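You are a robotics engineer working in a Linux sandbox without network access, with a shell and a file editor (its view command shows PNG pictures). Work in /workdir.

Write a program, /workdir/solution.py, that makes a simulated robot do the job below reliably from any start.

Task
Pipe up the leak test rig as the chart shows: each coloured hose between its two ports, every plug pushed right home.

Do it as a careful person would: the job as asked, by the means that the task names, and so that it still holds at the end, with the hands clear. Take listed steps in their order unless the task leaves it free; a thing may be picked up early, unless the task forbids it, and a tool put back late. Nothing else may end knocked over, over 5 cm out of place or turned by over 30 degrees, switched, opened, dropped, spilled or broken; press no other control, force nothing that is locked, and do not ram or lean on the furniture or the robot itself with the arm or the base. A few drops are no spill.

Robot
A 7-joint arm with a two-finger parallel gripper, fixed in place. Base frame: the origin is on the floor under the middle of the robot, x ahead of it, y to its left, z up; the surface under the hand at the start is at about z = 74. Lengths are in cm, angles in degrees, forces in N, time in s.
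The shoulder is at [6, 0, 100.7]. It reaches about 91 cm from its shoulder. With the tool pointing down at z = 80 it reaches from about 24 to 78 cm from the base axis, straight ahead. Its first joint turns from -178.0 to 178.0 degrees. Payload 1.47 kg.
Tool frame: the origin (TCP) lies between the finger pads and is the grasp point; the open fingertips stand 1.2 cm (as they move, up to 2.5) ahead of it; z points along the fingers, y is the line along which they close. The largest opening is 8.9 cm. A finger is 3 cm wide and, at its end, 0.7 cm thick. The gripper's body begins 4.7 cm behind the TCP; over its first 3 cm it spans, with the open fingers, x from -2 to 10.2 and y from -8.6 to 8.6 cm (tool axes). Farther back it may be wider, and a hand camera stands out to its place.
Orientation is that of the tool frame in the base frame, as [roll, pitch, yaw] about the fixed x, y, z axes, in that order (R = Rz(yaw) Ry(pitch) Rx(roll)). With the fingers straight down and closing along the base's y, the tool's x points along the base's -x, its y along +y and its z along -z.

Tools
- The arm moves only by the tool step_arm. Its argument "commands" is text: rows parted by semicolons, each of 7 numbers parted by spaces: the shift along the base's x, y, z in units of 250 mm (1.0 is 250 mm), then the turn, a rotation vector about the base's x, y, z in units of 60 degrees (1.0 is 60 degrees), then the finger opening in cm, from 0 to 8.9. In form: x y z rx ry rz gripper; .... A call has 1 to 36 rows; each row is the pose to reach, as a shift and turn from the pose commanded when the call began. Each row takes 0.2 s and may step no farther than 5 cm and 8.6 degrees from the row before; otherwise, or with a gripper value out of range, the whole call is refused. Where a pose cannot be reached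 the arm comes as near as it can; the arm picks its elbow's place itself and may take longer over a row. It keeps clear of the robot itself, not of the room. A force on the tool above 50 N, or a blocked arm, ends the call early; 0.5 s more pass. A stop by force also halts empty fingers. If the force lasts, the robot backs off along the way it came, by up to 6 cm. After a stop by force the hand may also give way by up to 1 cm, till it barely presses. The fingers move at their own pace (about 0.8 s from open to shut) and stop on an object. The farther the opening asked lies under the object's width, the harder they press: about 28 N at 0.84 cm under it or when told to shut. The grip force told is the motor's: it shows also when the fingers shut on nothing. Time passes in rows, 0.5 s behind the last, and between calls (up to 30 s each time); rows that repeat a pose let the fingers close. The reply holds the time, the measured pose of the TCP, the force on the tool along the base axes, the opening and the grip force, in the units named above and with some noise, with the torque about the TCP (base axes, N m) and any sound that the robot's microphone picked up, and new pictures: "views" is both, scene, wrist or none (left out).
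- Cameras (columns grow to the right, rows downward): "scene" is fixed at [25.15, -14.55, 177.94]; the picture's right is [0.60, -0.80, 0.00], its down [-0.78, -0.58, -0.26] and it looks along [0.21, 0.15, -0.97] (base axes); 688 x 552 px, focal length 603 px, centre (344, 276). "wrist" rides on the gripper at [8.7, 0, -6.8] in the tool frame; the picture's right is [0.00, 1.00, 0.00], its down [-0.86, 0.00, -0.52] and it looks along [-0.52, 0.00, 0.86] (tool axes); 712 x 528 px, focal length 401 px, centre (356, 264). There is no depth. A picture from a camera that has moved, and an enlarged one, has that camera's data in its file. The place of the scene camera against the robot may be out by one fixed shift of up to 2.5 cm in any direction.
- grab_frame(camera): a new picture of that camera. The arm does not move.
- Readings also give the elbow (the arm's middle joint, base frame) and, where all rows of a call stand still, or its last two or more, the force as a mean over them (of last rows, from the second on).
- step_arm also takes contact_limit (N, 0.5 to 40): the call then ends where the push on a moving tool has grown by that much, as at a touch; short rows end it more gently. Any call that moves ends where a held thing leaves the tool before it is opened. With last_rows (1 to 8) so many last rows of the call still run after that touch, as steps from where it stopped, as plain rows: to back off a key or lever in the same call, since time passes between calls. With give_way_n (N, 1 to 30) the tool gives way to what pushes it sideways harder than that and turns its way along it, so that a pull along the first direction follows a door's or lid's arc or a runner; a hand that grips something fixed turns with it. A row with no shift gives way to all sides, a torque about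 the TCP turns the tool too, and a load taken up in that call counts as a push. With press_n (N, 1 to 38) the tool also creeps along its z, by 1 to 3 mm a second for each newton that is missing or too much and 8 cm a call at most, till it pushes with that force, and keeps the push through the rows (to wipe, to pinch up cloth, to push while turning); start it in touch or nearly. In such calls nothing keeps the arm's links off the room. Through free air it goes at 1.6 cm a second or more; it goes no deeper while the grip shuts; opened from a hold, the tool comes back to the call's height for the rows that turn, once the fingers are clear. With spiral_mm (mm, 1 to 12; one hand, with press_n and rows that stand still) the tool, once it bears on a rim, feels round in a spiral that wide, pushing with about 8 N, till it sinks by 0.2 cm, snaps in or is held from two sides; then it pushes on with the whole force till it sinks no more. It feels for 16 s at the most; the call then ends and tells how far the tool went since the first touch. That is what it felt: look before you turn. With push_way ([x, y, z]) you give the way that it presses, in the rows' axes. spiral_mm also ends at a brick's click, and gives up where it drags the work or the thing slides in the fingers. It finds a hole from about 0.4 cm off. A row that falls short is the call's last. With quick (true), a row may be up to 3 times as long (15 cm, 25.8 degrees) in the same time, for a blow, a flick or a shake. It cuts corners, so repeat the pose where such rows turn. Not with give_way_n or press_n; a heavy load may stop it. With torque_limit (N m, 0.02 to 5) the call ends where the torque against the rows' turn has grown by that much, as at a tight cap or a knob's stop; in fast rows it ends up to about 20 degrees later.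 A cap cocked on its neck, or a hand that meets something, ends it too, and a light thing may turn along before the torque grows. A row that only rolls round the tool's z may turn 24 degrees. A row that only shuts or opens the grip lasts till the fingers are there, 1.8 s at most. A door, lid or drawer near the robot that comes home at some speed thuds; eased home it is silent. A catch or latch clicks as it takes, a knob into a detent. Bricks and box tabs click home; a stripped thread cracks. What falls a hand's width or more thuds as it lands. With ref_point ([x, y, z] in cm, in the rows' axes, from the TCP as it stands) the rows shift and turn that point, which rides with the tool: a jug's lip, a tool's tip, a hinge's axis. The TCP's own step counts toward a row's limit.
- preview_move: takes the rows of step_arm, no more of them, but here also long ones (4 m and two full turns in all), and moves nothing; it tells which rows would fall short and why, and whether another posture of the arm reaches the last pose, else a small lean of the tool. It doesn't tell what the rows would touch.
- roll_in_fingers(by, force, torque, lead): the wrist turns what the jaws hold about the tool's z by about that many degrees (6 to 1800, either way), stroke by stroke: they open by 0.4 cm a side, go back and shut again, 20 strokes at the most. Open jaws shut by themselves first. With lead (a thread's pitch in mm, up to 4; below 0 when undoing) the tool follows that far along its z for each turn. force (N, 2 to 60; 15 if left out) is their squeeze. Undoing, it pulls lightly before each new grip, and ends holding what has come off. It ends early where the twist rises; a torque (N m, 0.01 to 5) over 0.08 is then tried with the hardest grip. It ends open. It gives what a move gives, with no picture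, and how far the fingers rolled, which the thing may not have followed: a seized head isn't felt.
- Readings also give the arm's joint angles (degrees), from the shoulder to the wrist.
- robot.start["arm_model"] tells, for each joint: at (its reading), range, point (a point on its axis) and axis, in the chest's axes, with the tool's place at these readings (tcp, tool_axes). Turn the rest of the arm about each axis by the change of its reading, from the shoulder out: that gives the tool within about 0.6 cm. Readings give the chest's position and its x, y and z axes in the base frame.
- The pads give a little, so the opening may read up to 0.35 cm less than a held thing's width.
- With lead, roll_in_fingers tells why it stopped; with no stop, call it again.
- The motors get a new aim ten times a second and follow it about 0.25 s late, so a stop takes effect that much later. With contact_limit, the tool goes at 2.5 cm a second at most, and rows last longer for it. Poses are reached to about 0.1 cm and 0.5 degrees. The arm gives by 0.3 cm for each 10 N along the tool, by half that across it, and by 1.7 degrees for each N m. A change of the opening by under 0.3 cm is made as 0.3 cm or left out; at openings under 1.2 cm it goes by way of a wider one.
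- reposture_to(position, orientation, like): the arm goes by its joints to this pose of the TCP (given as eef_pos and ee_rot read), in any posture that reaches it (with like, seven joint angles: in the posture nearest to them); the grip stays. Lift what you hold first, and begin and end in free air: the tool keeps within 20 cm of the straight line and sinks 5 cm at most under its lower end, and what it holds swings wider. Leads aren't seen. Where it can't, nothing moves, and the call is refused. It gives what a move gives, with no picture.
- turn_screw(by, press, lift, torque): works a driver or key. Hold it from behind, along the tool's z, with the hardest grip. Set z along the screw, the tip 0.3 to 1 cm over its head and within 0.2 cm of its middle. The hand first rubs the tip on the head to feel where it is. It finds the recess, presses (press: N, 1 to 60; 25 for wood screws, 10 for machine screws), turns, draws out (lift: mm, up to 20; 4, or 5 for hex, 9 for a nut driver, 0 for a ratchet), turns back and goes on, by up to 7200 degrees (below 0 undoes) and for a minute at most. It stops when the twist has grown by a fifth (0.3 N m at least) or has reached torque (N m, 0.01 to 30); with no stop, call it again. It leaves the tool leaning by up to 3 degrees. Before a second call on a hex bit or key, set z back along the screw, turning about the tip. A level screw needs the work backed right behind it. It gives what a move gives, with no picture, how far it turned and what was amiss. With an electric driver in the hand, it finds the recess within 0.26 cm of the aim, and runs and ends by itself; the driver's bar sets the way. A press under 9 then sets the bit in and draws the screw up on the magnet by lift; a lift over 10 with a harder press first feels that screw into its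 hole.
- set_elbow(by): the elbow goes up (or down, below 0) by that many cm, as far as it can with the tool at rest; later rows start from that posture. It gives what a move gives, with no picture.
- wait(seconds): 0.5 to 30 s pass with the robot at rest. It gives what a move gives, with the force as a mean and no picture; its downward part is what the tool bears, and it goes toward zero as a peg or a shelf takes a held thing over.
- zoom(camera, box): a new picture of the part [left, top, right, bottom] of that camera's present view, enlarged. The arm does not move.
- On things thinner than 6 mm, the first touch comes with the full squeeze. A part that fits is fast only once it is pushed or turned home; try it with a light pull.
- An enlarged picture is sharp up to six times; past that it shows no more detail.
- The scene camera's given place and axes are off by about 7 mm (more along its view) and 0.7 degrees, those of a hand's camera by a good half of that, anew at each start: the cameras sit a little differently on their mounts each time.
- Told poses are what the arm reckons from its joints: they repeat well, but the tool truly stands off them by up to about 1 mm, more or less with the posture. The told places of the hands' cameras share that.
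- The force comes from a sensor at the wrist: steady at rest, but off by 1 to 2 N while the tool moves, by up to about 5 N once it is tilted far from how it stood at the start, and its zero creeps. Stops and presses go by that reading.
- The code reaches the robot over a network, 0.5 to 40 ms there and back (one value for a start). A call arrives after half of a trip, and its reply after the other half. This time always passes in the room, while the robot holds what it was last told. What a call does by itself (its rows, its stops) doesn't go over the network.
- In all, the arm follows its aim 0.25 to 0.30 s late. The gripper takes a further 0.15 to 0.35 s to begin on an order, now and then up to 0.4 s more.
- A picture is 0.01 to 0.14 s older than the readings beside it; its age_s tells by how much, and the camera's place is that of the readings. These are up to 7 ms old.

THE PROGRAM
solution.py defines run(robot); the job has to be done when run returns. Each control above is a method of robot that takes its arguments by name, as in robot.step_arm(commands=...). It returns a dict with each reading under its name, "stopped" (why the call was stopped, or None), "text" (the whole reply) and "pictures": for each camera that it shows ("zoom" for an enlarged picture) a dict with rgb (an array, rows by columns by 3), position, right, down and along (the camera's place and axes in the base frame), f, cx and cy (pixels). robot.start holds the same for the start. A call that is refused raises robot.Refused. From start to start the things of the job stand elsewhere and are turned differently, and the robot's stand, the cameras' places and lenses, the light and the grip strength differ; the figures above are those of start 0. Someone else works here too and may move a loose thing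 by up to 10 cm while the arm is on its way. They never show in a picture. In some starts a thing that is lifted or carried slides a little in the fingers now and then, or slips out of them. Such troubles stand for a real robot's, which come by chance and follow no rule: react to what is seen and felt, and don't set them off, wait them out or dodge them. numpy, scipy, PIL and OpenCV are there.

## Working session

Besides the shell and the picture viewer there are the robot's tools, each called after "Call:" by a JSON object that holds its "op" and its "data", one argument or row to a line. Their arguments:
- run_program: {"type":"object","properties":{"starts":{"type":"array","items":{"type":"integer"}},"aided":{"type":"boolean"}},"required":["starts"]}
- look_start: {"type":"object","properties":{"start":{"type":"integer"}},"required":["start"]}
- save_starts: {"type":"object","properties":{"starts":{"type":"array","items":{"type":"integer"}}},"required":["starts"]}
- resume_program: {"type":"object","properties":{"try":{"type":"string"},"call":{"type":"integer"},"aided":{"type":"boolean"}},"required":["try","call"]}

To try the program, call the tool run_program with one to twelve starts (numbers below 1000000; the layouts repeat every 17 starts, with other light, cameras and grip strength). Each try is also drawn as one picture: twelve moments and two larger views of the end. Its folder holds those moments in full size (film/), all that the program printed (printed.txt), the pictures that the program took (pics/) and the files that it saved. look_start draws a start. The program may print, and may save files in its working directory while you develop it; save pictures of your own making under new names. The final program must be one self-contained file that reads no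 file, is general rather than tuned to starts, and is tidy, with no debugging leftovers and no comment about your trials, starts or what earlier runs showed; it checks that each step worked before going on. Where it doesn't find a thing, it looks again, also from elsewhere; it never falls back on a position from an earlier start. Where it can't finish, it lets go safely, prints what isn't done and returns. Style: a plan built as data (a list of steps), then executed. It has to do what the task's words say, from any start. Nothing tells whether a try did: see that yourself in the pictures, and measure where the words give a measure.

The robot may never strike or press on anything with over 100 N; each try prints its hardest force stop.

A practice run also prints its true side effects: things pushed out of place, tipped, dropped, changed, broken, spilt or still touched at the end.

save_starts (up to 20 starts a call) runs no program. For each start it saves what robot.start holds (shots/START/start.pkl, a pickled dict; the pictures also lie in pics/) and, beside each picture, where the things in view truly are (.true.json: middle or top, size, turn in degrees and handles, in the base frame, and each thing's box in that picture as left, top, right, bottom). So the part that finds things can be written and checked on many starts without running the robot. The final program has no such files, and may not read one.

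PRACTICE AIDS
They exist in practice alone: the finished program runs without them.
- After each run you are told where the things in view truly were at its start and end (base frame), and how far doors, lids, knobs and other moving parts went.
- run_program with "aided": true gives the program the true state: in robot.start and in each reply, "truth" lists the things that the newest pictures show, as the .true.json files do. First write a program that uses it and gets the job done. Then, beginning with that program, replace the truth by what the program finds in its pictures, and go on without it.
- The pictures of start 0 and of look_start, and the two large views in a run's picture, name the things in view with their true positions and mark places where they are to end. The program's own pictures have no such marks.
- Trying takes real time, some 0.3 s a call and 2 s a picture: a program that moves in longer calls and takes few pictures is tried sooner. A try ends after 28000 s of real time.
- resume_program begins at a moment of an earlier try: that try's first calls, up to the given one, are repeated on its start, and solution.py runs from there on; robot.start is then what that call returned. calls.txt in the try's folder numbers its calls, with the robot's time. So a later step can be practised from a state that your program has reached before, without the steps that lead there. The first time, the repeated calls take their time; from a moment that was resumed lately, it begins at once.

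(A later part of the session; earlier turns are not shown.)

```bash
cd /workdir; cat src/e_job.py
```

```text
STEEP_ANGLES, SHALLOW_ANGLES = (75, 90, 60, 105, 120), (30, 36, 42)
HOIST = 41.0
GRIP = np.array([-0.9, 0.0, 1.8])
SEARCH_SPOTS = [(0, -20), (-30, -16), (28, -16), (-10, -5), (10, -5), (-44, -12), (42, -10), (-28, 4), (28, 4), (0, 8)]


class Job:
    def __init__(self, robot):
        self.arm = Arm(robot)
        self.kin = self.arm.kin
        self.rig = self.room = None
        self.held, self.width = None, 0.0
        self.failed = []
        self.hints = {colour: [] for colour in COLOURS}

    # Getting about

    def travel(self, p, R):
        """With an empty hand to a pose in free air, over the top where the direct way is not clear."""
        start, goal = self.arm.q, self.kin.posture(p, R, self.arm.q)
        if goal is None:
            raise Trouble("out of reach")
        balls = np.vstack([HAND, finger_balls(self.arm.jaws)])

        def clearance(q):
            return self.room.clearance(*self.kin.forward(q)[:2], balls, arches=True)

        def least_clearance(route):
            return min(clearance(a + t * (b - a)) for a, b in zip([start] + route, route) for t in np.linspace(0, 1, 14))

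        lift = np.eye(7)[1]
        routes = ([[goal]] + [[(start + goal) / 2 - k * lift, goal] for k in (12, 25)]
                  + [[start - k * lift, goal - k * lift, goal] for k in (15, 30, 45)])
        enough = min(2.5, clearance(start) - 0.3, clearance(goal) - 0.3)
        route = next((r for r in routes if least_clearance(r) > enough), None) or max(routes, key=least_clearance)
        for q in route[:-1]:
            self.arm.swing(q)
        self.arm.swing(goal, (p, R))
        if np.linalg.norm(self.arm.p - p) > 1.0:
            raise Trouble("the arm was stopped on its way")

    def is_usable(self, pose):
        p, R = pose
        beside_column = p[2] < self.rig.table + 20 and np.linalg.norm(p[:2]) < 38
        return not beside_column and self.room.is_free(p, R) and self.kin.posture(p, R) is not None

    def view_from(self, pose):
        try:
            self.travel(*pose)
        except Trouble:
            return None
        return self.arm.picture()

    def look(self, target, side, tilt, distance):
        """A picture of `target` from about this side and tilt, or None."""
        for turn, more, farther in sorted(itertools.product((0, -25, 25), (0, 12, 24), (0, 7)), key=lambda o: np.abs(o).sum()):
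            pose = viewpoint(target, side + turn, tilt + more, distance + farther)
            picture = self.is_usable(pose) and self.view_from(pose)
            if picture:
                return picture
        return None

    def look_twice(self, target, axis, shift=0):
        """Two pictures of `target` from places set across `axis`; `shift` picks other places."""
        bearing, present = azimuth(target - self.kin.shoulder), azimuth(self.arm.R[:, 1]) + 90
        options = [(1.5 * abs(heading(bearing + turn) @ axis) + abs(wrap(present - bearing) - turn) / 150
                    + (tilts[0] > 10) + (distance - 28) / 8, bearing + turn, tilts, distance)
                   for turn in range(-120, 121, 30) for tilts in ((10, 52), (33, 70)) for distance in (28, 36, 44)]
        usable = ([viewpoint(target, side, tilt, distance) for tilt in tilts] for _, side, tilts, distance in sorted(options))
        usable = list(itertools.islice((poses for poses in usable if all(map(self.is_usable, poses))), shift + 3))
        for poses in (usable[shift:] + usable[:shift])[:3]:
            pictures = [self.view_from(pose) for pose in sorted(poses, key=lambda pose: turn_between(self.arm.R, pose[1]))]
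            if all(pictures):
                return pictures
        return []

    # Finding things

    def find_rig(self):
        rig = match_rig(Picture(self.arm.robot.start["pictures"]["wrist"]))
        for tilt, bearing in itertools.product((46, 15), (30, 0, 60, -30, 90, -60)):
            if rig is None:
                pose = viewpoint(self.kin.shoulder * [1, 1, 0] + 58 * heading(bearing) + NOMINAL_TABLE * UP, bearing, tilt, 50)
                q = self.kin.posture(*pose)
                if q is not None:
                    self.arm.swing(q, pose)
                    rig = match_rig(self.arm.picture())
        if rig is None:
            raise Trouble("the rig was not found")
        self.rig, self.room = rig, Room(rig)

    def survey(self):
        """Measures the rig and the camera, and notes where the hoses lie."""
        self.find_rig()
        back = self.rig.right + 90
        views = [((-4, -5, 4.5), 80, 0, 30), ((-5, -6, 4.5), 60, 55, 25), ((0, -5, 4.5), 0, 55, 32),
                 ((5, -6, 4.5), -60, 55, 25), ((4, -5, 4.5), -80, 0, 30)]
        pictures = [self.look(self.rig.world(spot), back + side, tilt, distance) for spot, side, tilt, distance in views]
        self.rig, self.arm.mount = calibrate(self.rig, [p for p in pictures if p])
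        self.room = Room(self.rig)
        for u, side in ((28, -25), (-32, 25)):
            picture = self.look(self.rig.world((u, -13, 0)), back + side, 45, 42)
            for colour in COLOURS if picture else ():
                self.hints[colour] += find_plugs([picture], colour, self.room)

    def locate(self, colour, shift):
        """The loose plugs of a hose, and the pictures that show them."""
        hints = sorted(self.hints[colour], key=lambda p: -p.score)
        queue = [(np.mean([q.middle for q in hints if np.linalg.norm(q.middle - p.middle) < 10], axis=0), p.axis) for p in hints[:1]]
        spots = [self.rig.world((u, v, 1)) for u, v in SEARCH_SPOTS]
        spots.sort(key=lambda spot: np.linalg.norm(spot - hints[0].middle) if hints else 0)
        queue += [(spot, np.zeros(3)) for spot in spots]
        followed = []
        for _ in range(len(SEARCH_SPOTS) + 5):
            if not queue:
                break
            target, axis = queue.pop(0)
            pictures = self.look_twice(target, axis, shift)
            plugs = find_plugs(pictures, colour, self.room) if pictures else []
            if plugs and plugs[0].score > 0.72:
                self.hints[colour] = plugs
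                return plugs, pictures
            for lead in plugs + [plug for p in pictures for plug in find_plugs([p], colour, self.room)]:
                if len(followed) < 4 and all(np.linalg.norm(lead.middle - other) > 5 for other in followed):
                    followed.append(lead.middle)
                    queue.insert(0, (lead.middle, lead.axis))
                    break
        raise Trouble(f"no loose {colour} plug was found")

    # Holding a plug

    def pick(self, grasp, pictures):
        """Takes the plug, after a last look from just above it."""
        arm, way = self.arm, grasp.way
        hover = grasp.p + 6 * way
        above = [p for p in hover + np.outer((4, 8, 12, 16), UP) if self.kin.posture(p, grasp.R) is not None]
        self.travel(next((p for p in above if self.room.is_free(p, grasp.R, 1.0)), above[-1]), grasp.R)
        arm.set_jaws(grasp.opening)
        arm.move((hover, grasp.R), settle=1)
        near = arm.picture()
        plug = fit_plug(grasp.plug, pictures + [near], np.array([1, 1, 1, 2, 2, 2.0]), reaches=(0.4, 0.25))
        plug = fit_plug(plug, [near], np.array([3, 3, 60, 3, 3, 100.0]), reaches=(0.3, 0.16))
        if plug.score < 0.6:
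            raise Trouble("the plug is no longer where it was seen")
        grasp = grasp.renewed(plug)
        arm.move((grasp.p + 2.0 * way, grasp.R))
        arm.move((grasp.p, grasp.R), step=0.5, settle=1, contact_limit=6)
        if np.linalg.norm(arm.p - grasp.p) > 0.5:
            raise Trouble("something is under the fingers")
        flat = np.array([1.0, 0.0, 1.0])
        self.held = Plug(plug.colour, (plug.middle - arm.p) @ arm.R * flat, plug.axis @ arm.R * flat)
        arm.set_jaws(0.0)
        self.width = arm.opening
        if not (1.3 < self.width < 1.75 if grasp.angle < 50 else self.width > 0.3):
            raise Trouble("the fingers did not shut on the plug alone")
        arm.move((arm.p + 8 * way, arm.R), step=2.5)
        self.check_hold()

    def holds(self):
        return self.arm.jaws == 0 and self.arm.opening > max(0.2, min(self.width, 1.5) - 0.3)

    def check_hold(self):
        if not self.holds():
            plug = self.held_plug()
            self.hints[plug.colour] = [Plug(plug.colour, plug.middle * [1, 1, 0] + (self.rig.table + 1) * UP, plug.axis, 1.0)]
            raise Trouble("the plug slipped out")

    def held_angle(self):
        return np.degrees(np.arctan2(self.held.axis[0], self.held.axis[2]))

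    def measure_hold(self):
        """Updates how the plug sits between the fingers."""
        arm = self.arm
        picture = arm.close_up([206, 200, 506, 500])
        guess = Plug(self.held.colour, arm.p + arm.R @ self.held.middle, arm.R @ self.held.axis)
        sight = unit(guess.middle - picture.position)
        frame = np.column_stack([np.cross(arm.R[:, 1], sight), arm.R[:, 1], sight])
        plug = fit_plug(guess, [picture], np.array([2, 2, 60, 90, 10, 90.0]), frame)
        self.held = Plug(plug.colour, (plug.middle - arm.p) @ arm.R, plug.axis @ arm.R, plug.score)
        self.held.middle[1] -= self.held.at(-0.9)[1]

    def level_pose(self, middle, side):
        """The tool pose that holds the plug level at `middle`, its tip towards `side`."""
        R = hand_frame(side, 90 - self.held_angle())
        return middle - R @ self.held.middle, R

    def upright_pose(self, tip, side):
        """The tool pose that holds the plug's tip down at `tip`, the hand leaning towards `side`."""
        R = hand_frame(side, -self.held_angle())
        R = Rotation.from_rotvec(0.5 * np.cross(R @ self.held.axis, -UP)).as_matrix() @ R
        return tip - R @ self.held.at(TIP), R

    def reachable(self, p, R):
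        """This pose, drawn in towards the robot's comfortable range as far as needed."""
        for share in np.linspace(0, 1, 11):
            wrist = p - 24.7 * R[:, 2] - self.kin.shoulder
            nearer = p + share * (40 * unit(wrist * [1, 1, 0]) - wrist * [1, 1, 0])
            if self.kin.posture(nearer, R) is not None:
                return nearer, R
        raise Trouble("out of reach")

    def carry(self, *poses, **pace):
        self.arm.glide(GRIP, *[self.reachable(*pose) for pose in poses], **pace)
        self.check_hold()
        if self.arm.reading["stopped"]:
            raise Trouble("the hand was stopped while carrying")

    def held_plug(self):
        return Plug(self.held.colour, self.arm.p + self.arm.R @ self.held.middle, self.arm.R @ self.held.axis, 1.0)

    def lay_by(self, plug, anchor):
        """The nearest clear place where the plug would lie fit for a shallow grasp."""
        rig = self.rig
        u, v, _ = rig.local(plug.middle)
        facing = azimuth(plug.axis) - rig.right
        if anchor is not None:
            u, v, facing = PORTS[anchor][0] + 11, -20, 0
        others = np.array([rig.local(p.at(s))[:2] for colour, seen in self.hints.items() if colour != plug.colour
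                           for p in seen for s in (0, -5)] + [(99, 99)])

        def effort(option):
            a, b, turn = option
            crowding = np.maximum(6 - np.linalg.norm(others - (a, b), axis=1), 0).sum()
            return np.hypot(a - u, b - v) + 0.25 * abs(wrap(turn - facing)) + 4 * crowding

        for a, b, turn in sorted(itertools.product(range(-42, 43, 3), (-14, -17, -20, -23), range(-180, 180, 15)), key=effort):
            place = Plug(plug.colour, rig.world((a, b, BODY_RADIUS)), heading(rig.right + turn), 1.0)
            grasps = [Grasp(place, angle, 0, skew) for angle, skew in ((30, 0), (36, -15), (36, 15))]
            if (self.room.floor_under(place.middle, 3.0) == rig.table and all(g.is_clear(self.room) for g in grasps)
                    and all(g.is_in_reach(self.kin) for g in grasps)
                    and self.kin.posture(*self.level_pose(place.middle, rig.right + turn)) is not None):
                return place
        raise Trouble("there is no place to lay the plug")

    def put_down(self, anchor):
        """Draws the held plug to a place where it can be taken with a shallow grasp, and leaves it there."""
        arm, plug = self.arm, self.held_plug()
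        place = self.lay_by(plug, anchor)
        side, before = azimuth(place.axis), place.at(-4)
        height = 3.5 + max(self.room.floor_under(plug.middle + t * (before - plug.middle), 4.0) for t in np.linspace(0, 1, 9))
        rise = max(height - plug.middle[2], 0.0) * UP
        self.carry((arm.p + rise, arm.R), self.level_pose(before * [1, 1, 0] + height * UP, side),
                   self.level_pose(place.middle + 0.9 * UP, side), step=2.5)
        arm.move((arm.p - 0.8 * UP, arm.R), step=0.4, contact_limit=4)
        self.hints[plug.colour] = [place]
        self.let_go(UP)

    def let_go(self, way):
        arm = self.arm
        arm.set_jaws(2.8)
        self.held = None
        clear = arm.p + 5 * way
        height = max(self.rig.table + (25 if self.room.gaps(clear, arches=True) < 6 and self.room.filled else 14) - clear[2], 5)
        if not arm.move((arm.p + 2.5 * way, arm.R), step=0.5, contact_limit=15):
            arm.set_jaws(1.9)
        arm.move((clear, arm.R), self.reachable(clear + height * UP, arm.R), step=3.0)
        arm.set_jaws(8.9)

    def fetch(self, colour, anchor, attempt):
        """Ends with a loose plug of this hose held in a shallow grasp."""
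        for moves in range(3):
            plugs, pictures = self.locate(colour, attempt)
            others = plugs + [p for c in COLOURS if c != colour and self.hints[c] for p in find_plugs(pictures, c, self.room)]
            wanted = leading(plugs) if moves + attempt < 2 else plugs
            for choice, angles in ((wanted, SHALLOW_ANGLES), (wanted, STEEP_ANGLES), (plugs, STEEP_ANGLES)):
                grasp = best_grasp(choice, others, pictures, self.room, self.kin, angles, self.failed)
                if grasp is not None:
                    break
            else:
                raise Trouble("the plug cannot be reached")
            self.failed.append(grasp)
            self.pick(grasp, pictures)
            self.failed.pop()
            if angles is SHALLOW_ANGLES:
                return
            self.put_down(anchor)
        raise Trouble("the plug does not lie fit for a grasp")

    # Plugging in

    def lean_for(self, port):
        """The side towards which the hand leans at this port."""
        def awkwardness(turn):
            p, R = self.upright_pose(self.rig.port(port) - 1.5 * UP, self.rig.right + turn)
            q = self.kin.posture(p, R)
            if q is None or abs(q[6]) > 165:
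                return np.inf
            return abs(turn + 10) / 40 + 3 * max(0, 1.5 - self.room.clearance(p, R)) + 2 * self.crowding(port, turn)
        turn = min((0, -20, -40, -60, 20, -80, 180, -160, -140), key=awkwardness)
        return self.rig.right + turn

    def crowding(self, port, turn):
        ahead = np.array(PORTS[port]) + 4.5 * heading(turn)
        return sum(max(0, 1 - np.linalg.norm(ahead - PORTS[other]) / 3.5) for other in self.room.filled)

    def bring(self, colour, port, anchor):
        """Carries the held plug to just above its port; a free end is laid in front of the rig on the way."""
        rig, side = self.rig, self.lean_for(port)
        u, v, w = PORTS[port]
        if anchor is None:
            arm, (a, b, _) = self.arm, rig.local(self.arm.p)
            self.carry((rig.world((a, b + 4, 30)), arm.R), (rig.world((0.9 * a, -16, HOIST)), arm.R),
                       self.upright_pose(rig.world((u + 2, -15, HOIST - 5)), side), ease=5)
            path = [(u + 2, -15, 15), (u, v, w + 4)]
            self.hints[colour] = [Plug(colour, rig.world((u + 6, -17, 1)), heading(rig.right), 1.0)]
        else:
            a, b, _ = PORTS[anchor]
            self.carry((rig.world((a + 3, min(b, v) - 6, 21)), self.arm.R))
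            path = [((a + u) / 2 + 2, (b + v) / 2 - 2, 20), (u + 2, v, 17), (u, v, w + 4)]
        self.carry(*[self.upright_pose(rig.world(spot), side) for spot in path], step=2.5)
        return side

    def lean_on(self, weight, force, pivot=None, rock=np.zeros(3)):
        """One short step towards pushing down with `force` and no side load, rocking about `pivot`."""
        arm = self.arm
        push = arm.force - weight
        down = np.clip(0.05 * (force - push[2]), -0.5, 0.3)
        shift = np.r_[np.clip(0.045 * push[:2], -0.2, 0.2), -down]
        if push[2] > 3:
            shift -= 0.25 * down * unit(arm.p * [1, 1, 0])
        turn = Rotation.from_rotvec(rock, degrees=True).as_matrix()
        pivot = arm.p if pivot is None else pivot
        arm.send([(pivot + turn @ (arm.p - pivot) + shift, turn @ arm.R)])
        if arm.reading["stopped"]:
            raise Trouble("the hand was stopped at the port")
        return (arm.force - weight)[2]

    def unload(self, weight):
        for _ in range(4):
            if self.lean_on(weight, -3.0) < 4:
                break

    def enter(self, mouth, side, weight):
        """Sets the plug's stem into the bore; where it meets the rim, the plug has turned in the fingers."""
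        arm, measured = self.arm, self.held
        for turned in (2, 9, -5, 16, -12, 23):
            axis = Rotation.from_euler("y", turned, degrees=True).apply(measured.axis)
            self.held = Plug(measured.colour, measured.at(-0.9) + 0.9 * axis, axis)
            p, R = self.upright_pose(mouth + 0.4 * UP, side)
            arm.move((p, R), step=1.5, settle=1)
            for _ in range(9):
                if self.lean_on(weight, 14.0) > 8.5 or arm.p[2] < p[2] - 1.2:
                    break
            if arm.p[2] < p[2] - 0.8:
                return np.degrees((arm.p - p) @ np.cross(R[:, 1], UP) / 4.7)
            self.unload(weight)
            arm.move((arm.p + 0.5 * UP, arm.R))
        self.held = measured
        raise Trouble("the plug does not find the bore")

    def rock_home(self, mouth, weight, lean):
        """Pushes firmly and rocks the plug in a widening spiral till it stands straight enough to snap in."""
        arm, pivot = self.arm, mouth - 0.5 * UP
        axes = np.array([arm.R[:, 1], np.cross(arm.R[:, 1], UP)])
        radii = 1.7 * np.sqrt(np.r_[0, 0, 0, 0, 0, 1:30])
        tilts = radii[:, None] * np.column_stack([1.15 * np.cos(2.1 * radii - 3.5), 0.85 * np.sin(2.1 * radii - 3.5)]) + [lean, 0]
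        top, snaps = arm.p[2], arm.heard.count("snap")
        for i, rock in enumerate(np.diff(tilts, axis=0, prepend=0) @ axes):
            self.lean_on(weight, 20.0 if i < 20 else 22.0, pivot, rock)
            if arm.heard.count("snap") > snaps:
                for rock in np.array([(0, 0), (1.2, 0), (-1.2, 1.2), (-1.2, -1.2), (1.2, -1.2), (0, 1.2)]) @ axes:
                    self.lean_on(weight, 21.0, pivot, rock)
                return True
            if arm.p[2] < top - 1.5:
                break
        return False

    def push_home(self, port, side):
        arm, mouth = self.arm, self.rig.port(port)
        self.measure_hold()
        arm.move(self.upright_pose(mouth + 1.0 * UP, side), step=1.5, settle=2)
        weight = np.array(arm.reading.get("mean force", arm.force), float)
        home = self.rock_home(mouth, weight, self.enter(mouth, side, weight))
        self.unload(weight)
        if not home:
            raise Trouble("the plug did not snap in")
        self.room.filled.add(port)
        self.let_go(unit(heading(side) + 0.8 * UP))

    def recover(self, colour, anchor):
        if self.held is not None and self.holds():
            self.arm.move((self.arm.p + 6 * UP, self.arm.R), step=1.5)
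            self.put_down(anchor)
        elif self.arm.jaws < 8:
            self.let_go(UP)

    def connect(self, colour, port, other):
        anchor = other if other in self.room.filled else None
        for attempt in range(3):
            try:
                self.fetch(colour, anchor, attempt)
                self.push_home(port, self.bring(colour, port, anchor))
                if anchor is not None:
                    self.hints[colour] = []
                return
            except Trouble as trouble:
                print(f"{colour} to {port}: {trouble}")
                self.recover(colour, anchor)
        raise Trouble(f"{colour} is not in {port}")


CHART = [("blue", "AIR", "IN"), ("red", "OPEN", "A"), ("yellow", "SHUT", "B"),
         ("green", "SENSE", "C"), ("white", "FILL", "D")]
PLAN = [("survey",)] + [("connect", colour, *ports) for colour, front, back in CHART for ports in ((front, back), (back, front))]


def run(robot):
    job = Job(robot)
    for name, *arguments in PLAN:
        try:
            getattr(job, name)(*arguments)
        except Trouble as trouble:
            print("Not done:", trouble)
```

```bash
cd /workdir; cat spy.py load.py exp.py tr.sh sheet.py; cat my/dev_solution.py; echo ------; cat solution.py; ls runs | tail -30; nproc
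```

```text
"""dev harness: logs every call and the job's steps, with the truth where there is one"""
import time,pickle,numpy as np,traceback,cv2
class Watchdog(BaseException): pass
SKIP=('stopped','text','clock','eef_pos','ee_rot','wrist_force','moment','opening','grip_force','joint angles','elbow','chest position','chest axes','pictures','truth',"joints allow a turn about the tool's z of",'mean force')
class Spy:
    def __init__(s,robot,calls,secs):
        s._r=robot; s._n=calls; s._t0=time.time(); s._t=s._t0+secs; s.start=robot.start; s.Refused=robot.Refused
        s.f=open('trace.txt','w'); s.k=0; s.truth={}; s.log=[]; s.tag=''; s.last=robot.start
    def note(s,*a): print(*a,file=s.f,flush=True)
    def __getattr__(s,k):
        f=getattr(s._r,k)
        def g(**kw):
            s._n-=1
            if s._n<0 or time.time()>s._t: raise Watchdog('watchdog')
            try: r=f(**kw)
            except s.Refused as e:
                s.note('   REFUSED',k,str(e)[:200]); raise
            s.k+=1
            if r.get('pictures'):
                if r.get('truth'):
                    for n in {t['name'] for t in r['truth']}: s.truth[n]=[t for t in r['truth'] if t['name']==n]
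                for key,pic in r['pictures'].items():
                    d=dict(pic); d['rgb']=cv2.imencode('.png',d['rgb'])[1]
                    d.update(tag=f"{s.k} {s.tag}",cam=kw.get('camera'),key=key,truth=r.get('truth'),eef=s.last['eef_pos'],rot=s.last['ee_rot'],opening=s.last['opening']); s.log.append(d)
                s.note(f'   {s.k} pic#{len(s.log)-1}',k,kw.get('camera'))
            else:
                s.last=r
                opt={a:b for a,b in kw.items() if a not in('commands','position','orientation','like')}
                s.note(f'   {s.k}',k[:6],kw.get('commands','').count(';')+1,opt or '',r['clock'],r['eef_pos'],np.round(r['ee_rot']).astype(int).tolist(),'F',r['wrist_force'],'op',r['opening'],'q',np.round(r['joint angles']).astype(int).tolist(),r['stopped'] or '',{a:b for a,b in r.items() if a not in SKIP} or '')
                if 'press_n' in kw: s.note('      TEXT',r['text'].replace('\n',' | ')[-420:])
            return r
        return g
def fmt(v,n=2): return '['+' '.join(f'{x:.{n}f}' for x in v)+']'
def go(S,robot,calls=700,secs=1500,scene=True,plan=None,setup=None):
    spy=Spy(robot,calls,secs); J=S.Job; state={}
    def terr(job,plug):
        tt=spy.truth.get(plug.colour+' hose plug') or []
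        if not tt: return ''
        t=min(tt,key=lambda t:np.linalg.norm(t['centre']-plug.middle))
        return f"err{fmt(plug.middle-t['centre'])} yaw{S.wrap(S.azimuth(plug.axis)-t['yaw']+90):.0f} tilt{np.degrees(np.arccos(abs(plug.axis[2]))):.0f}/{t['tilt']}"
    def desc(job,p): return f"{p.colour} {fmt(job.rig.local(p.middle),1)} az{S.wrap(S.azimuth(p.axis)-job.rig.right):.0f} dip{-np.degrees(np.arcsin(p.axis[2])):.0f} s{p.score:.2f} {terr(job,p)}"
    def shot(job,point,k=2.2):
        if not scene: return
        c=robot.start['pictures']['scene']; d=np.asarray(point)-c['position']; z=d@c['along']
        u,v=c['cx']+c['f']*(d@c['right'])/z,c['cy']+c['f']*(d@c['down'])/z; h,w=c['rgb'].shape[:2]
        k=max(1,z/c['f']*w/(110/k)); a,b=w/2/k,h/2/k; u=np.clip(u,a,w-a); v=np.clip(v,b,h-b)
        spy.zoom(camera='scene',box=[int(u-a),int(v-b),int(u+a),int(v+b)])
    def wrap(name,before=None,after=None):
        if not hasattr(J,name): return
        f=getattr(J,name)
        def g(job,*a,**kw):
            state['job']=job; old=spy.tag; spy.tag=name
            spy.note('>',name,*[x for x in a if isinstance(x,(str,int,float,type(None)))],before(job,*a) if before else '')
            try: r=f(job,*a,**kw)
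            except S.Trouble as e:
                spy.note('!',name,e)
                if name in('pick','push_home','bring','put_down'): spy.tag='FAIL '+name; shot(job,job.arm.p,3)
                raise
            finally: spy.tag=old
            if after: spy.tag='/'+name; spy.note('<',name,after(job,r,*a) or ''); spy.tag=old
            return r
        setattr(J,name,g)
    def world_held(job): return S.Plug(job.held.colour,job.arm.p+job.arm.R@job.held.middle,job.arm.R@job.held.axis,job.held.score)
    def held(job): return f"held {fmt(job.held.middle)} ang{job.held_angle():.1f} y{job.held.axis[1]:.3f} s{job.held.score:.2f}"
    def after_survey(job,r):
        pickle.dump((job.rig.origin,job.rig.right,job.arm.mount),open('rig.pkl','wb'))
        return f"{fmt(job.rig.origin)} {job.rig.right:.1f} mount{fmt(job.arm.mount[:3])}{fmt(np.degrees(job.arm.mount[3:]))}\n"+'\n'.join('    '+desc(job,p) for c in job.hints.values() for p in c)
    wrap('survey',None,after_survey); wrap('connect',None,lambda job,r,*a: shot(job,job.rig.world((0,-10,3)),1.6))
    wrap('locate',None,lambda job,r,*a:' | '.join(desc(job,p) for p in r[0]))
    wrap('pick',lambda job,g,*a:f"angle{g.angle} roll{g.roll} skew{g.skew} op{g.opening} sh{g.shift} cost{g.cost:.1f} {fmt(job.rig.local(g.plug.middle),1)}",lambda job,r,*a:held(job))
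    wrap('measure_hold',lambda job,*a:state.update(prior=world_held(job)) or held(job),lambda job,r,*a:held(job)+' '+terr(job,world_held(job))+' prior '+terr(job,state['prior']))
    wrap('bring',None,lambda job,r,*a:(shot(job,job.arm.p,2.2),f'lean {S.wrap(r-job.rig.right):.0f}')[1])
    for n in('push_home','put_down','recover','let_go','hoist','inspect','stand_clear','reseat','tug'): wrap(n)
    wrap('press',None,lambda job,r,*a:f'{r} depth {a[0]-job.arm.p[2]-0.4:.2f}')
    if plan: S.PLAN=plan(S.PLAN)
    if setup: setup(S,spy)
    try: S.run(spy)
    except Watchdog: print('WATCHDOG')
    except Exception: print(traceback.format_exc()[-900:])
    pickle.dump(spy.log,open('log.pkl','wb'))
    job=state.get('job')
    print('filled',job and job.room and len(job.room.filled),'clock',spy.last['clock'],'calls',spy.k,'real',round(time.time()-spy._t0))
import glob,sys,types
def load():
    m=types.ModuleType('sol'); sys.modules['sol']=m
    exec(compile(''.join(open(f).read() for f in sorted(glob.glob('/workdir/src/*.py'))),'sol','exec'),m.__dict__); return m
import sys,pickle,numpy as np
sys.path.insert(0,'/workdir')
from load import load; S=load()
from scipy.spatial.transform import Rotation as Ro
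UP=S.UP
def setup(robot,run,colour,middle,ang,y=0.0):
    job=S.Job(robot); o,r,m=pickle.load(open(f'/workdir/runs/{run}/rig.pkl','rb'))
    job.rig=S.Rig(o,r); job.room=S.Room(job.rig); job.arm.mount=m; job.arm.jaws=0.0; job.width=1.5
    a=np.radians(ang); job.held=S.Plug(colour,middle,[np.sin(a),y,np.cos(a)]); job.arm.picture(); return job
def truth(job):
    r=job.arm.robot.zoom(camera='wrist',box=[206,200,506,500]); c=job.held_plug().middle
    T=[t for t in r.get('truth',[]) if t['name']==job.held.colour+' hose plug']
    return min(T,key=lambda t:np.linalg.norm(t['centre']-c)) if T else None
def turned(pose,tip,a,b):
    p,R=pose; y=R[:,1]; E=Ro.from_rotvec(np.radians(a)*y+np.radians(b)*np.cross(y,UP)).as_matrix()
    return tip+E@(p-tip),E@R
def true_angle(job):
    arm=job.arm; p,R=arm.p,arm.R; c=job.held_plug().middle; out=[]
    for a in (15,-15):
        arm.move(turned((p,R),c,a,0),settle=1); t=truth(job); ax=job.held_plug().axis
        out.append(t['tilt']-np.degrees(np.arccos(-ax[2])))
    arm.move((p,R),settle=1)
    return (out[0]-out[1])/2
def push(job,port,side,a=0,b=0,top=24,gain=0.045,ff=0.25):
    arm,rig=job.arm,job.rig; mouth=rig.port(port)
    arm.move(turned(job.upright_pose(mouth+0.4*UP,side),mouth+0.4*UP,a,b),step=1.5,settle=2)
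    p0,w,aim,out=arm.p,arm.force,arm.p,[]; radial=S.unit(mouth*[1,1,0]); after=0
    for i in range(24):
        f=arm.force-w
        if f[2]>top or after>2: break
        dz=0.3 if f[2]<8 else 0.15
        step=np.r_[np.clip(gain*f[:2],-.2,.2),-dz]-(ff*dz*radial if f[2]>3 else 0)
        aim=aim+step; arm.send([(arm.p+step,arm.R)])
        f=(arm.force-w)@rig.axes; d=(arm.p-p0)@rig.axes; snap='snap' in str(arm.reading.get('heard')); after+=snap or after>0
        if f[2]>5: out.append(f"({d[2]:.2f}|{f[0]:.0f} {f[1]:.0f} {f[2]:.0f}){'SNAP' if snap else ''}")
    t=truth(job)
    print(f'a{a} b{b}',' '.join(out),'lat',np.round(d[:2],2),'true',np.round(rig.local(np.array(t['centre']))-S.PORTS[port],2),t['tilt'])
    arm.send([(arm.p+(arm.p-aim),arm.R)]*2)
    peak=0
    for i in range(12):
        arm.send([(arm.p+0.2*UP,arm.R)]); peak=min(peak,(arm.force-w)[2])
        if arm.reading.get('heard'): print('   heard',arm.reading['heard'])
    arm.move((arm.p+2.5*UP,arm.R)); print('   pull',round(peak,1))
def wrench(job,w,m0):
    arm=job.arm; f=arm.force-w; tip=arm.R@job.held.at(1.8)
    m=np.array(arm.reading['moment'])-m0-np.cross(tip,f)/100
    y=arm.R[:,1]; return f,np.array([m@y,m@np.cross(y,UP)])
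def push2(job,port,side,a=0,b=0,top=15):
    arm,rig=job.arm,job.rig; mouth=rig.port(port)
    arm.move(turned(job.upright_pose(mouth+0.4*UP,side),mouth+0.4*UP,a,b),step=1.5,settle=3)
    p0,w,aim,out=arm.p,arm.force,arm.p,[]; radial=S.unit(mouth*[1,1,0])
    M=[arm.reading['moment']]+[arm.take(arm.robot.wait(seconds=0.5))['moment'] for i in range(3)]; m0=np.mean(M,axis=0)
    for i in range(24):
        f=arm.force-w
        if f[2]>top or (f[2]>8 and p0[2]-arm.p[2]<0.7): break
        dz=0.3 if f[2]<8 else 0.15
        step=np.r_[np.clip(0.045*f[:2],-.2,.2),-dz]-(0.25*dz*radial if f[2]>3 else 0)
        aim=aim+step; arm.send([(arm.p+step,arm.R)])
        f,m=wrench(job,w,m0); d=(arm.p-p0)@rig.axes
        if f[2]>5: out.append(f"({d[2]:.2f}|{f[2]:.0f}|{100*m[0]:.0f} {100*m[1]:.0f})"+('SNAP' if arm.reading.get('heard') else ''))
    W=[]
    for i in range(4): arm.take(arm.robot.wait(seconds=0.5)); W.append(wrench(job,w,m0)[1]*100)
    t=truth(job)
    print(f'a{a} b{b}',' '.join(out),'wait',np.round(np.mean(W,0),1),np.round(np.std(W,0),1),'true',np.round(rig.local(np.array(t['centre']))-S.PORTS[port],2),t['tilt'])
    arm.send([(arm.p+(arm.p-aim),arm.R)]*2); arm.move((arm.p+4*UP,arm.R),step=0.5)
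def trial(job,port,side,da=0,slide=0):
    arm,rig=job.arm,job.rig; mouth=rig.port(port); log=[]
    job.measure_hold(); e=true_angle(job); h=job.held
    g=h.at(-0.9); ax=Ro.from_rotvec([0,np.radians(e),0]).apply(h.axis); good=S.Plug(h.colour,g+0.9*ax,ax)
    ax=Ro.from_rotvec([0,np.radians(-da),0]).apply(good.axis); job.held=S.Plug(h.colour,g+0.9*ax+slide*np.cross(ax,[0,1,0]),ax)
    f=S.Job.lean_on
    def spy(w,force,*a):
        r=f(job,w,force,*a); tip=job.held_plug().at(2.4)
        if r>6: log.append(f"{(tip-mouth)[2]:.2f}|{r:.0f}"+('S' if arm.reading.get('heard') else ''))
        return r
    job.lean_on=spy
    arm.move(job.upright_pose(mouth+1.0*UP,side),step=1.5,settle=2); w=np.array(arm.reading.get('mean force',arm.force))
    try:
        lean=job.enter(mouth,side,w); t=truth(job); log.append(f'[in lean {lean:.1f} tilt {t["tilt"]}]'); ok=job.rock_home(mouth,w,lean)
    except S.Trouble as x: ok=x
    t=truth(job); job.unload(w)
    print(f'da{da} sl{slide} e{e:.1f} held',np.round(h.middle,2),round(h.axis[1],3),ok,' '.join(log),'true',np.round(rig.local(np.array(t['centre']))-S.PORTS[port],2),t['tilt'],np.round(arm.force-w))
    arm.move((arm.p+2.5*UP,arm.R),step=0.25); job.held=good; arm.move(job.upright_pose(mouth+4*UP,side))
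#!/bin/bash
# short view of a trace
grep -v '^   [0-9]' $1/trace.txt | grep -v '^> \(locate\|hoist\|let_go\|push_home\|recover\|measure\|bring\|survey\|press\)\|^    [a-z]\|^< connect\|^< pick\|^< bring lean 0' | sed -e 's/.*since the first touch: \(\[[^]]*\]\).*/      sank \1/' -e 's/ prior err.*//' -e 's/^< measure_hold held//' -e 's/^< locate//' -e 's/^> pick/  pick/' | cut -c1-${2:-190}
import sys,pickle,cv2,numpy as np
def read(d):
    L=pickle.load(open(d+'/log.pkl','rb'))
    for x in L:
        if x['rgb'].ndim<3: x['rgb']=cv2.imdecode(x['rgb'],1)
    return L
def sheet(ims,out,cols=4,w=500):
    T=[]
    for im,tag in ims:
        h=int(w*0.78); s=min(w/im.shape[1],h/im.shape[0]); x=cv2.resize(im,None,fx=s,fy=s,interpolation=cv2.INTER_AREA)
        t=np.zeros((h,w,3),np.uint8); t[:x.shape[0],:x.shape[1]]=x[:h,:w]; cv2.putText(t,str(tag),(5,20),0,0.6,(0,255,255),2); T.append(t)
    while len(T)%cols: T.append(np.zeros_like(T[0]))
    cv2.imwrite(out,np.vstack([np.hstack(T[i:i+cols]) for i in range(0,len(T),cols)]))
if __name__=='__main__':
    L=read(sys.argv[1]); a=sys.argv[2] if len(sys.argv)>2 else 'all'
    idx=range(len(L)) if a=='all' else [i for i,x in enumerate(L) if x.get('cam')=='scene'] if a=='scene' else [i for i,x in enumerate(L) if a[1:] in x['tag']] if a[0]=='=' else eval(a)
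    cols=int(sys.argv[3]) if len(sys.argv)>3 else 4; w=int(sys.argv[4]) if len(sys.argv)>4 else 450
    sheet([(L[i]['rgb'][...,::-1].copy(),f"#{i} {L[i]['tag']}") for i in idx],'my/sheet.png',cols,w)
import sys
sys.path.insert(0,'/workdir')
from load import load; S=load()
import spy
def run(robot): spy.go(S,robot,calls=800,secs=1700)
------
import sys
sys.path.insert(0,'/workdir')
from exp import *
def run(robot):
    job=setup(robot,'014_start13','blue',[-0.6,0,2.9],30.3); side=job.rig.right
    for da,sl in ((2,0),(6,0),(-2,0),(12,0),(-8,0),(2,0.4),(2,-0.4)): trial(job,'AIR',side,da,sl)
007_start6
009_start0
009_start10
009_start13
009_start14
009_start15
009_start2
009_start3
009_start4
009_start8
010_start0
010_start13
010_start3
010_start6
011_start20
011_start23
011_start3
011_start6
012_start0
012_start10
012_start13
012_start8
013_start0
014_start0
014_start10
014_start13
014_start8
015_start13
016_start13
017_start13
2
```

View /workdir/start0/pics/000_scene.png

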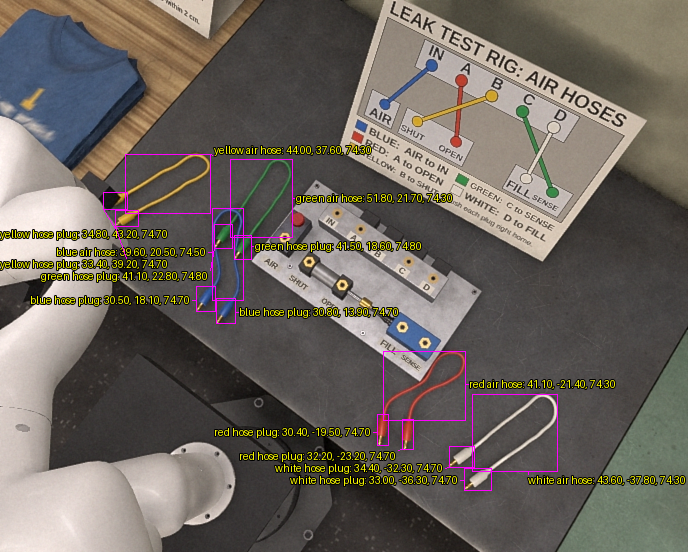

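```bash
cd /workdir; cat t9.py; ./tr.sh runs/014_start0 170 | head -120; cat runs/017_start13/printed.txt | cut -c1-600
```

```text
from t8 import *
import time
C=list(cases(sys.argv[1:] or [f'runs/014_start{s}' for s in (0,8,10,13)])); ims=[]; E=[]
for c in C:
    p,R,h,pic=c['p'],c['R'],c['held'],c['pic']; n=np.cross([0,1,0],h.axis)
    h2=S.Plug(h.colour,h.middle-0.1*n,Ro.from_euler('y',2,degrees=True).apply(h.axis))
    t0=time.time(); f=S.fit_held(pic,h2,p,R); y=np.degrees(np.arcsin(f.axis[1])); d=f.middle-c['true']
    E.append([d@h.axis,d[1],d@n]); e=np.sqrt(max(c['tilt']**2-y*y,0))
    im=c['rgb'][...,::-1].copy()
    for q in pic.project(S.outline(pic,p+R@f.middle,R@f.axis)[0]): cv2.circle(im,tuple(np.round(q).astype(int)),4,(0,255,255),-1)
    ims.append((im[90:500,170:540],f"{f.score:.1f} y{y:.0f} t{c['tilt']} {d@h.axis:.2f}"))
print(np.round(np.mean(E,0),2),np.round(np.std(E,0),2),np.round(np.abs(E).max(0),2),time.time()-t0)
sheet.sheet(ims,'my/sheet.png',8,240)
< survey [55.48 -2.12 74.03] -90.1 mount[0.11 -0.48 -0.15][-0.06 0.09 0.08]
> connect blue AIR IN 
 blue [-20.2 -25.2 0.9] az-86 dip1 s1.00 err[-0.17 0.01 0.20] yaw-0 tilt89/90 | blue [-16.0 -24.9 0.9] az-86 dip1 s1.00 err[-0.18 0.02 0.20] yaw-0 tilt89/90
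  pick angle30 roll10 skew12 op3.0 sh0.0 cost3.0 [-16.0 -24.9 0.9]
 [-0.64 0.07 2.83] ang30.7 y0.078 s0.91 err[-0.02 -0.05 0.06] yaw-97 tilt5/5
< press True depth 1.43
> connect blue IN AIR 
 blue [-2.6 -18.0 1.1] az-8 dip19 s0.95 err[-0.07 -0.00 0.14] yaw14 tilt71/72
  pick angle36 roll-10 skew0 op3.0 sh0.0 cost1.0 [-2.6 -18.0 1.1]
 [-0.32 -0.01 2.86] ang35.8 y-0.007 s0.89 err[-0.03 -0.06 0.18] yaw136 tilt1/0
< press True depth 1.40
> connect red OPEN A 
 red [21.0 -23.4 1.0] az-65 dip1 s1.00 err[-0.11 0.07 0.29] yaw-1 tilt89/90 | red [17.3 -25.2 1.0] az-65 dip0 s1.00 err[-0.10 0.15 0.31] yaw-1 tilt90/90
  pick angle42 roll0 skew12 op3.0 sh0.0 cost2.2 [21.0 -23.4 1.0]
< bring lean -20
 [-0.07 0.13 2.99] ang42.2 y0.147 s0.92 err[0.01 -0.22 0.14] yaw-90 tilt8/11
< press False depth 0.05
 [-0.11 0.17 2.96] ang42.1 y0.187 s0.89 err[-0.01 -0.16 0.14] yaw-88 tilt3/2
      sank [-0.01, -0.36, -1.35]
> connect red A OPEN 
 red [-6.6 -7.3 2.0] az-57 dip27 s0.76 err[-0.13 0.04 0.06] yaw20 tilt63/66
   REFUSED reposture_to it found no way there; nothing moved
   REFUSED reposture_to it found no way there; nothing moved
   REFUSED reposture_to it found no way there; nothing moved
 red [-6.5 -7.3 2.5] az-57 dip21 s0.74 err[-0.09 -0.08 0.50] yaw20 tilt69/66
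  pick angle60 roll-10 skew-12 op2.3 sh0.0 cost5.3 [-6.5 -7.3 2.5]
! pick something is under the fingers
 red [-6.6 -7.3 2.0] az-58 dip29 s0.78 err[-0.14 0.12 0.07] yaw19 tilt61/65
! connect red is not in A
> connect yellow SHUT B 
 yellow [-41.4 -22.2 0.8] az-110 dip0 s1.00 err[-0.11 0.09 0.13] yaw0 tilt90/90 | yellow [-45.3 -20.8 0.8] az-110 dip-0 s1.00 err[-0.08 0.04 0.14] yaw0 tilt90/90
  pick angle30 roll0 skew0 op3.0 sh0.0 cost0.6 [-41.4 -22.2 0.8]
 [-0.62 -0.01 2.61] ang29.9 y-0.014 s0.92 err[-0.03 0.01 0.06] yaw103 tilt1/1
< press True depth 1.44
> connect yellow B SHUT 
 yellow [1.0 -16.0 1.1] az15 dip10 s1.00 err[-0.03 -0.05 0.23] yaw16 tilt80/80
  pick angle36 roll0 skew0 op3.0 sh0.0 cost7.4 [1.0 -16.0 1.1]
 [-0.34 0.03 2.90] ang35.9 y0.036 s0.87 err[0.03 -0.33 0.14] yaw-32 tilt2/7
< press True depth 1.64
> connect green SENSE C 
 green [-25.0 -14.5 0.9] az-85 dip0 s0.99 err[-0.18 0.11 0.22] yaw0 tilt90/90 | green [-20.8 -14.1 0.9] az-85 dip1 s0.98 err[-0.12 0.03 0.21] yaw0 tilt89/90
  pick angle75 roll10 skew0 op3.0 sh0.0 cost0.4 [-20.8 -14.1 0.9]
> put_down None 
 green [-27.7 -22.5 1.0] az-95 dip5 s0.86 err[-0.16 0.08 0.26] yaw0 tilt85/84 | green [-25.8 -21.6 1.1] az-63 dip4 s0.85 err[-0.08 0.09 0.28] yaw2 tilt86/91
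  pick angle90 roll20 skew12 op1.6 sh2.9 cost6.4 [-25.8 -21.6 1.1]
> put_down None 
 green [-32.4 -22.9 0.9] az-118 dip7 s0.85 err[-0.05 0.09 0.13] yaw1 tilt83/84 | green [-30.3 -22.9 0.9] az-89 dip-1 s0.81 err[-0.16 0.06 0.09] yaw-1 tilt89/91
  pick angle90 roll0 skew0 op1.6 sh2.9 cost4.9 [-32.4 -22.9 0.9]
> put_down None 
 green [-33.1 -22.9 1.0] az-120 dip5 s0.87 err[-0.03 0.08 0.20] yaw1 tilt85/85 | green [-31.1 -23.1 1.4] az-92 dip3 s0.84 err[0.03 0.10 0.63] yaw2 tilt87/91
  pick angle30 roll-32 skew0 op3.0 sh0.0 cost9.6 [-31.1 -23.1 1.4]
! pick something is under the fingers
 green [-33.1 -23.0 0.9] az-120 dip6 s0.86 err[-0.06 0.12 0.16] yaw1 tilt84/85 | green [-31.1 -23.3 0.8] az-94 dip-0 s0.80 err[-0.15 0.07 0.07] yaw-1 tilt90/91
  pick angle90 roll0 skew0 op1.6 sh2.9 cost4.9 [-33.1 -23.0 0.9]
> put_down None 
 green [-33.0 -23.1 0.9] az-119 dip5 s0.86 err[-0.07 0.11 0.17] yaw1 tilt85/85 | green [-30.9 -23.4 0.9] az-93 dip-1 s0.83 err[-0.13 0.02 0.11] yaw-1 tilt89/91
  pick angle90 roll0 skew0 op1.6 sh2.9 cost4.9 [-33.0 -23.1 0.9]
> put_down None 
 green [-33.0 -23.0 0.9] az-120 dip6 s0.86 err[-0.06 0.12 0.08] yaw1 tilt84/85 | green [-30.9 -23.3 0.8] az-93 dip0 s0.82 err[-0.06 0.03 0.03] yaw0 tilt90/90
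  pick angle90 roll0 skew0 op1.6 sh2.9 cost4.9 [-33.0 -23.0 0.9]
> put_down None 
! connect green is not in SENSE
> connect green C SENSE 
 green [-32.9 -23.0 1.0] az-118 dip4 s0.87 err[-0.12 0.05 0.23] yaw1 tilt86/85 | green [-30.9 -23.3 1.0] az-93 dip-1 s0.84 err[-0.10 -0.00 0.23] yaw-0 tilt89/91
  pick angle90 roll0 skew0 op1.6 sh2.9 cost4.9 [-30.9 -23.3 1.0]
> put_down None 
 green [-32.9 -22.3 0.9] az-119 dip4 s0.99 err[-0.11 0.04 0.14] yaw0 tilt86/86 | green [-30.2 -23.0 0.9] az-90 dip-0 s0.98 err[-0.10 0.02 0.10] yaw-0 tilt90/91
  pick angle90 roll0 skew0 op2.3 sh1.0 cost2.9 [-30.2 -23.0 0.9]
> put_down None 
 green [-30.2 -23.0 0.8] az-91 dip0 s0.99 err[-0.10 0.06 0.14] yaw0 tilt90/90 | green [-34.2 -21.4 0.9] az-127 dip3 s0.99 err[-0.10 0.05 0.08] yaw1 tilt87/86
  pick angle30 roll0 skew0 op3.0 sh0.0 cost0.3 [-34.2 -21.4 0.9]
 [-0.69 -0.02 2.72] ang30.4 y-0.027 s0.62 err[-0.05 -0.02 0.10] yaw93 tilt2/3
< press True depth 1.40
> connect white FILL D 
 white [30.1 -21.2 0.8] az-109 dip1 s1.00 err[-0.13 0.10 0.14] yaw-0 tilt89/90 | white [34.1 -22.6 0.8] az-109 dip0 s1.00 err[-0.12 0.13 0.12] yaw-0 tilt90/90
  pick angle30 roll0 skew0 op3.0 sh0.0 cost1.0 [34.1 -22.6 0.8]
 [-0.48 -0.05 2.80] ang30.0 y-0.054 s0.28 err[0.06 0.01 0.06] yaw89 tilt3/5
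< press False depth 0.14
 [-0.49 -0.03 2.78] ang30.0 y-0.035 s0.35 err[0.03 0.03 0.00] yaw-98 tilt1/6
      sank [0.01, 0.05, -0.43]
 [-0.50 -0.04 2.77] ang30.0 y-0.049 s0.35 err[0.05 0.12 -0.06] yaw80 tilt1/6
< press False depth 0.20
! push_home the plug did not snap in
> put_down None 
 white [22.1 -19.2 1.1] az-50 dip19 s1.00 err[-0.03 0.02 0.08] yaw4 tilt71/72
  pick angle36 roll-10 skew0 op3.0 sh0.0 cost1.5 [22.1 -19.2 1.1]
 [-0.33 -0.00 2.90] ang36.0 y-0.004 s0.31 err[-0.01 0.05 0.04] yaw57 tilt1/6
< press True depth 1.43
> connect white D FILL 
! locate no loose white plug was found
! locate no loose white plug was found
! locate no loose white plug was found
! connect white is not in D
da2 sl0 e1.8 held [-0.59 -0.    2.91] -0.004 True [in lean -0.0 tilt 1] -0.95|8 -1.02|11 -1.08|14 -1.14|18 -1.54|11S -1.54|17 -1.57|20 -1.59|20 -1.60|21 -1.62|20 -1.64|21 -1.64|13 -1.64|6 true [-0.02  0.1   0.91] 0 [ 2.  2. -0.]
da6 sl0 e0.1 held [-0.71 -0.02  2.76] -0.018 True -0.03|8 -0.05|12 -0.83|10 [in lean -1.5 tilt 3] -0.89|14 -0.89|19 -0.89|20 -0.90|19 -0.90|20 -1.01|18 -1.05|18 -1.07|20 -1.07|19 -1.09|20 -1.32|17 -1.46|17S -1.46|21 -1.48|19 -1.49|20 -1.46|23 -1.46|21 -1.47|21 -1.47|13 true [-0.09  0.03  1.01] 3 [1. 1. 1.]
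da-2 sl0 e2.1 held [-0.74  0.    2.74] 0.002 True -0.50|7 [in lean -0.8 tilt 2] -0.88|10 -0.92|13 -0.94|16 -0.99|20 -0.98|20 -1.09|18 -1.25|19 -1.19|20 -1.12|23 -1.12|19 -1.22|18 -1.35|17S -1.35|20 -1.39|19 -1.38|21 -1.34|24 -1.32|22 -1.32|20 -1.32|11 true [-0.09  0.03  1.01] 3 [1. 2. 3.]
da12 sl0 e0.7 held [-0.68 -0.02  2.75] -0.017 False -0.09|8 -0.08|10 -0.07|7 -0.08|11 -0.19|9 -0.09|8 -0.09|10 -0.35|8 -0.40|10 [in lean 2.5 tilt 29] -0.69|10 -1.01|8 -1.45|8 -1.67|8 -1.92|10 -2.07|12 true [-0.44 -0.04  0.91] 72 [0. 0. 0.]
da-8 sl0 e14.8 held [-0.52  0.02  2.89] 0.02 False 1.01|13 1.21|8 2.12|25 2.36|19 2.61|13 2.86|7 -0.39|7 -0.51|11 [in lean 1.5 tilt 29] -0.73|10 -0.75|16 -0.76|19 -0.76|19 -0.77|19 -0.82|19 -0.84|21 -0.79|23 -0.66|24 -0.80|15 -1.02|13 -1.21|15 -1.28|20 -1.21|20 -1.18|22 -0.89|27 -0.41|29 -0.03|28 0.04|23 -0.09|15 -0.59|12 -1.08|7 -1.17|12 -1.24|15 -1.33|19 -1.33|21 -1.26|21 -1.19|25 -1.16|23 -0.99|28 -0.47|32 0.07|33 0.45|33 0.70|28 0.93|21 1.15|16 1.38|10 true [ 0.05 -0.68  3.61] 36 [ 3. -1.  5.]
da2 sl0.4 e15.0 held [-0.55  0.04  2.55] 0.045 the hand was stopped at the port 1.81|14 2.04|9 1.69|9 0.88|8 0.73|12 1.70|8 1.58|13 -0.77|8 -0.93|12 [in lean 4.2 tilt 46] -1.04|11 -1.05|18 -1.05|19 -1.06|19 -1.05|21 -1.07|18 -1.08|20 -1.07|24 -1.05|22 -1.01|17 -1.03|17 -1.14|16 -1.17|20 -1.12|21 true [0.48 0.45 1.81] 46 [-1. -2. -7.]
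da2 sl-0.4 e3.0 held [-0.46  0.02  2.3 ] 0.02 the plug does not find the bore 1.07|8 1.28|7 1.42|15 1.58|10 1.73|6 0.26|7 0.12|10 1.45|7 true [0.05 1.58 3.81] 37 [ 1. -1. -3.]
```

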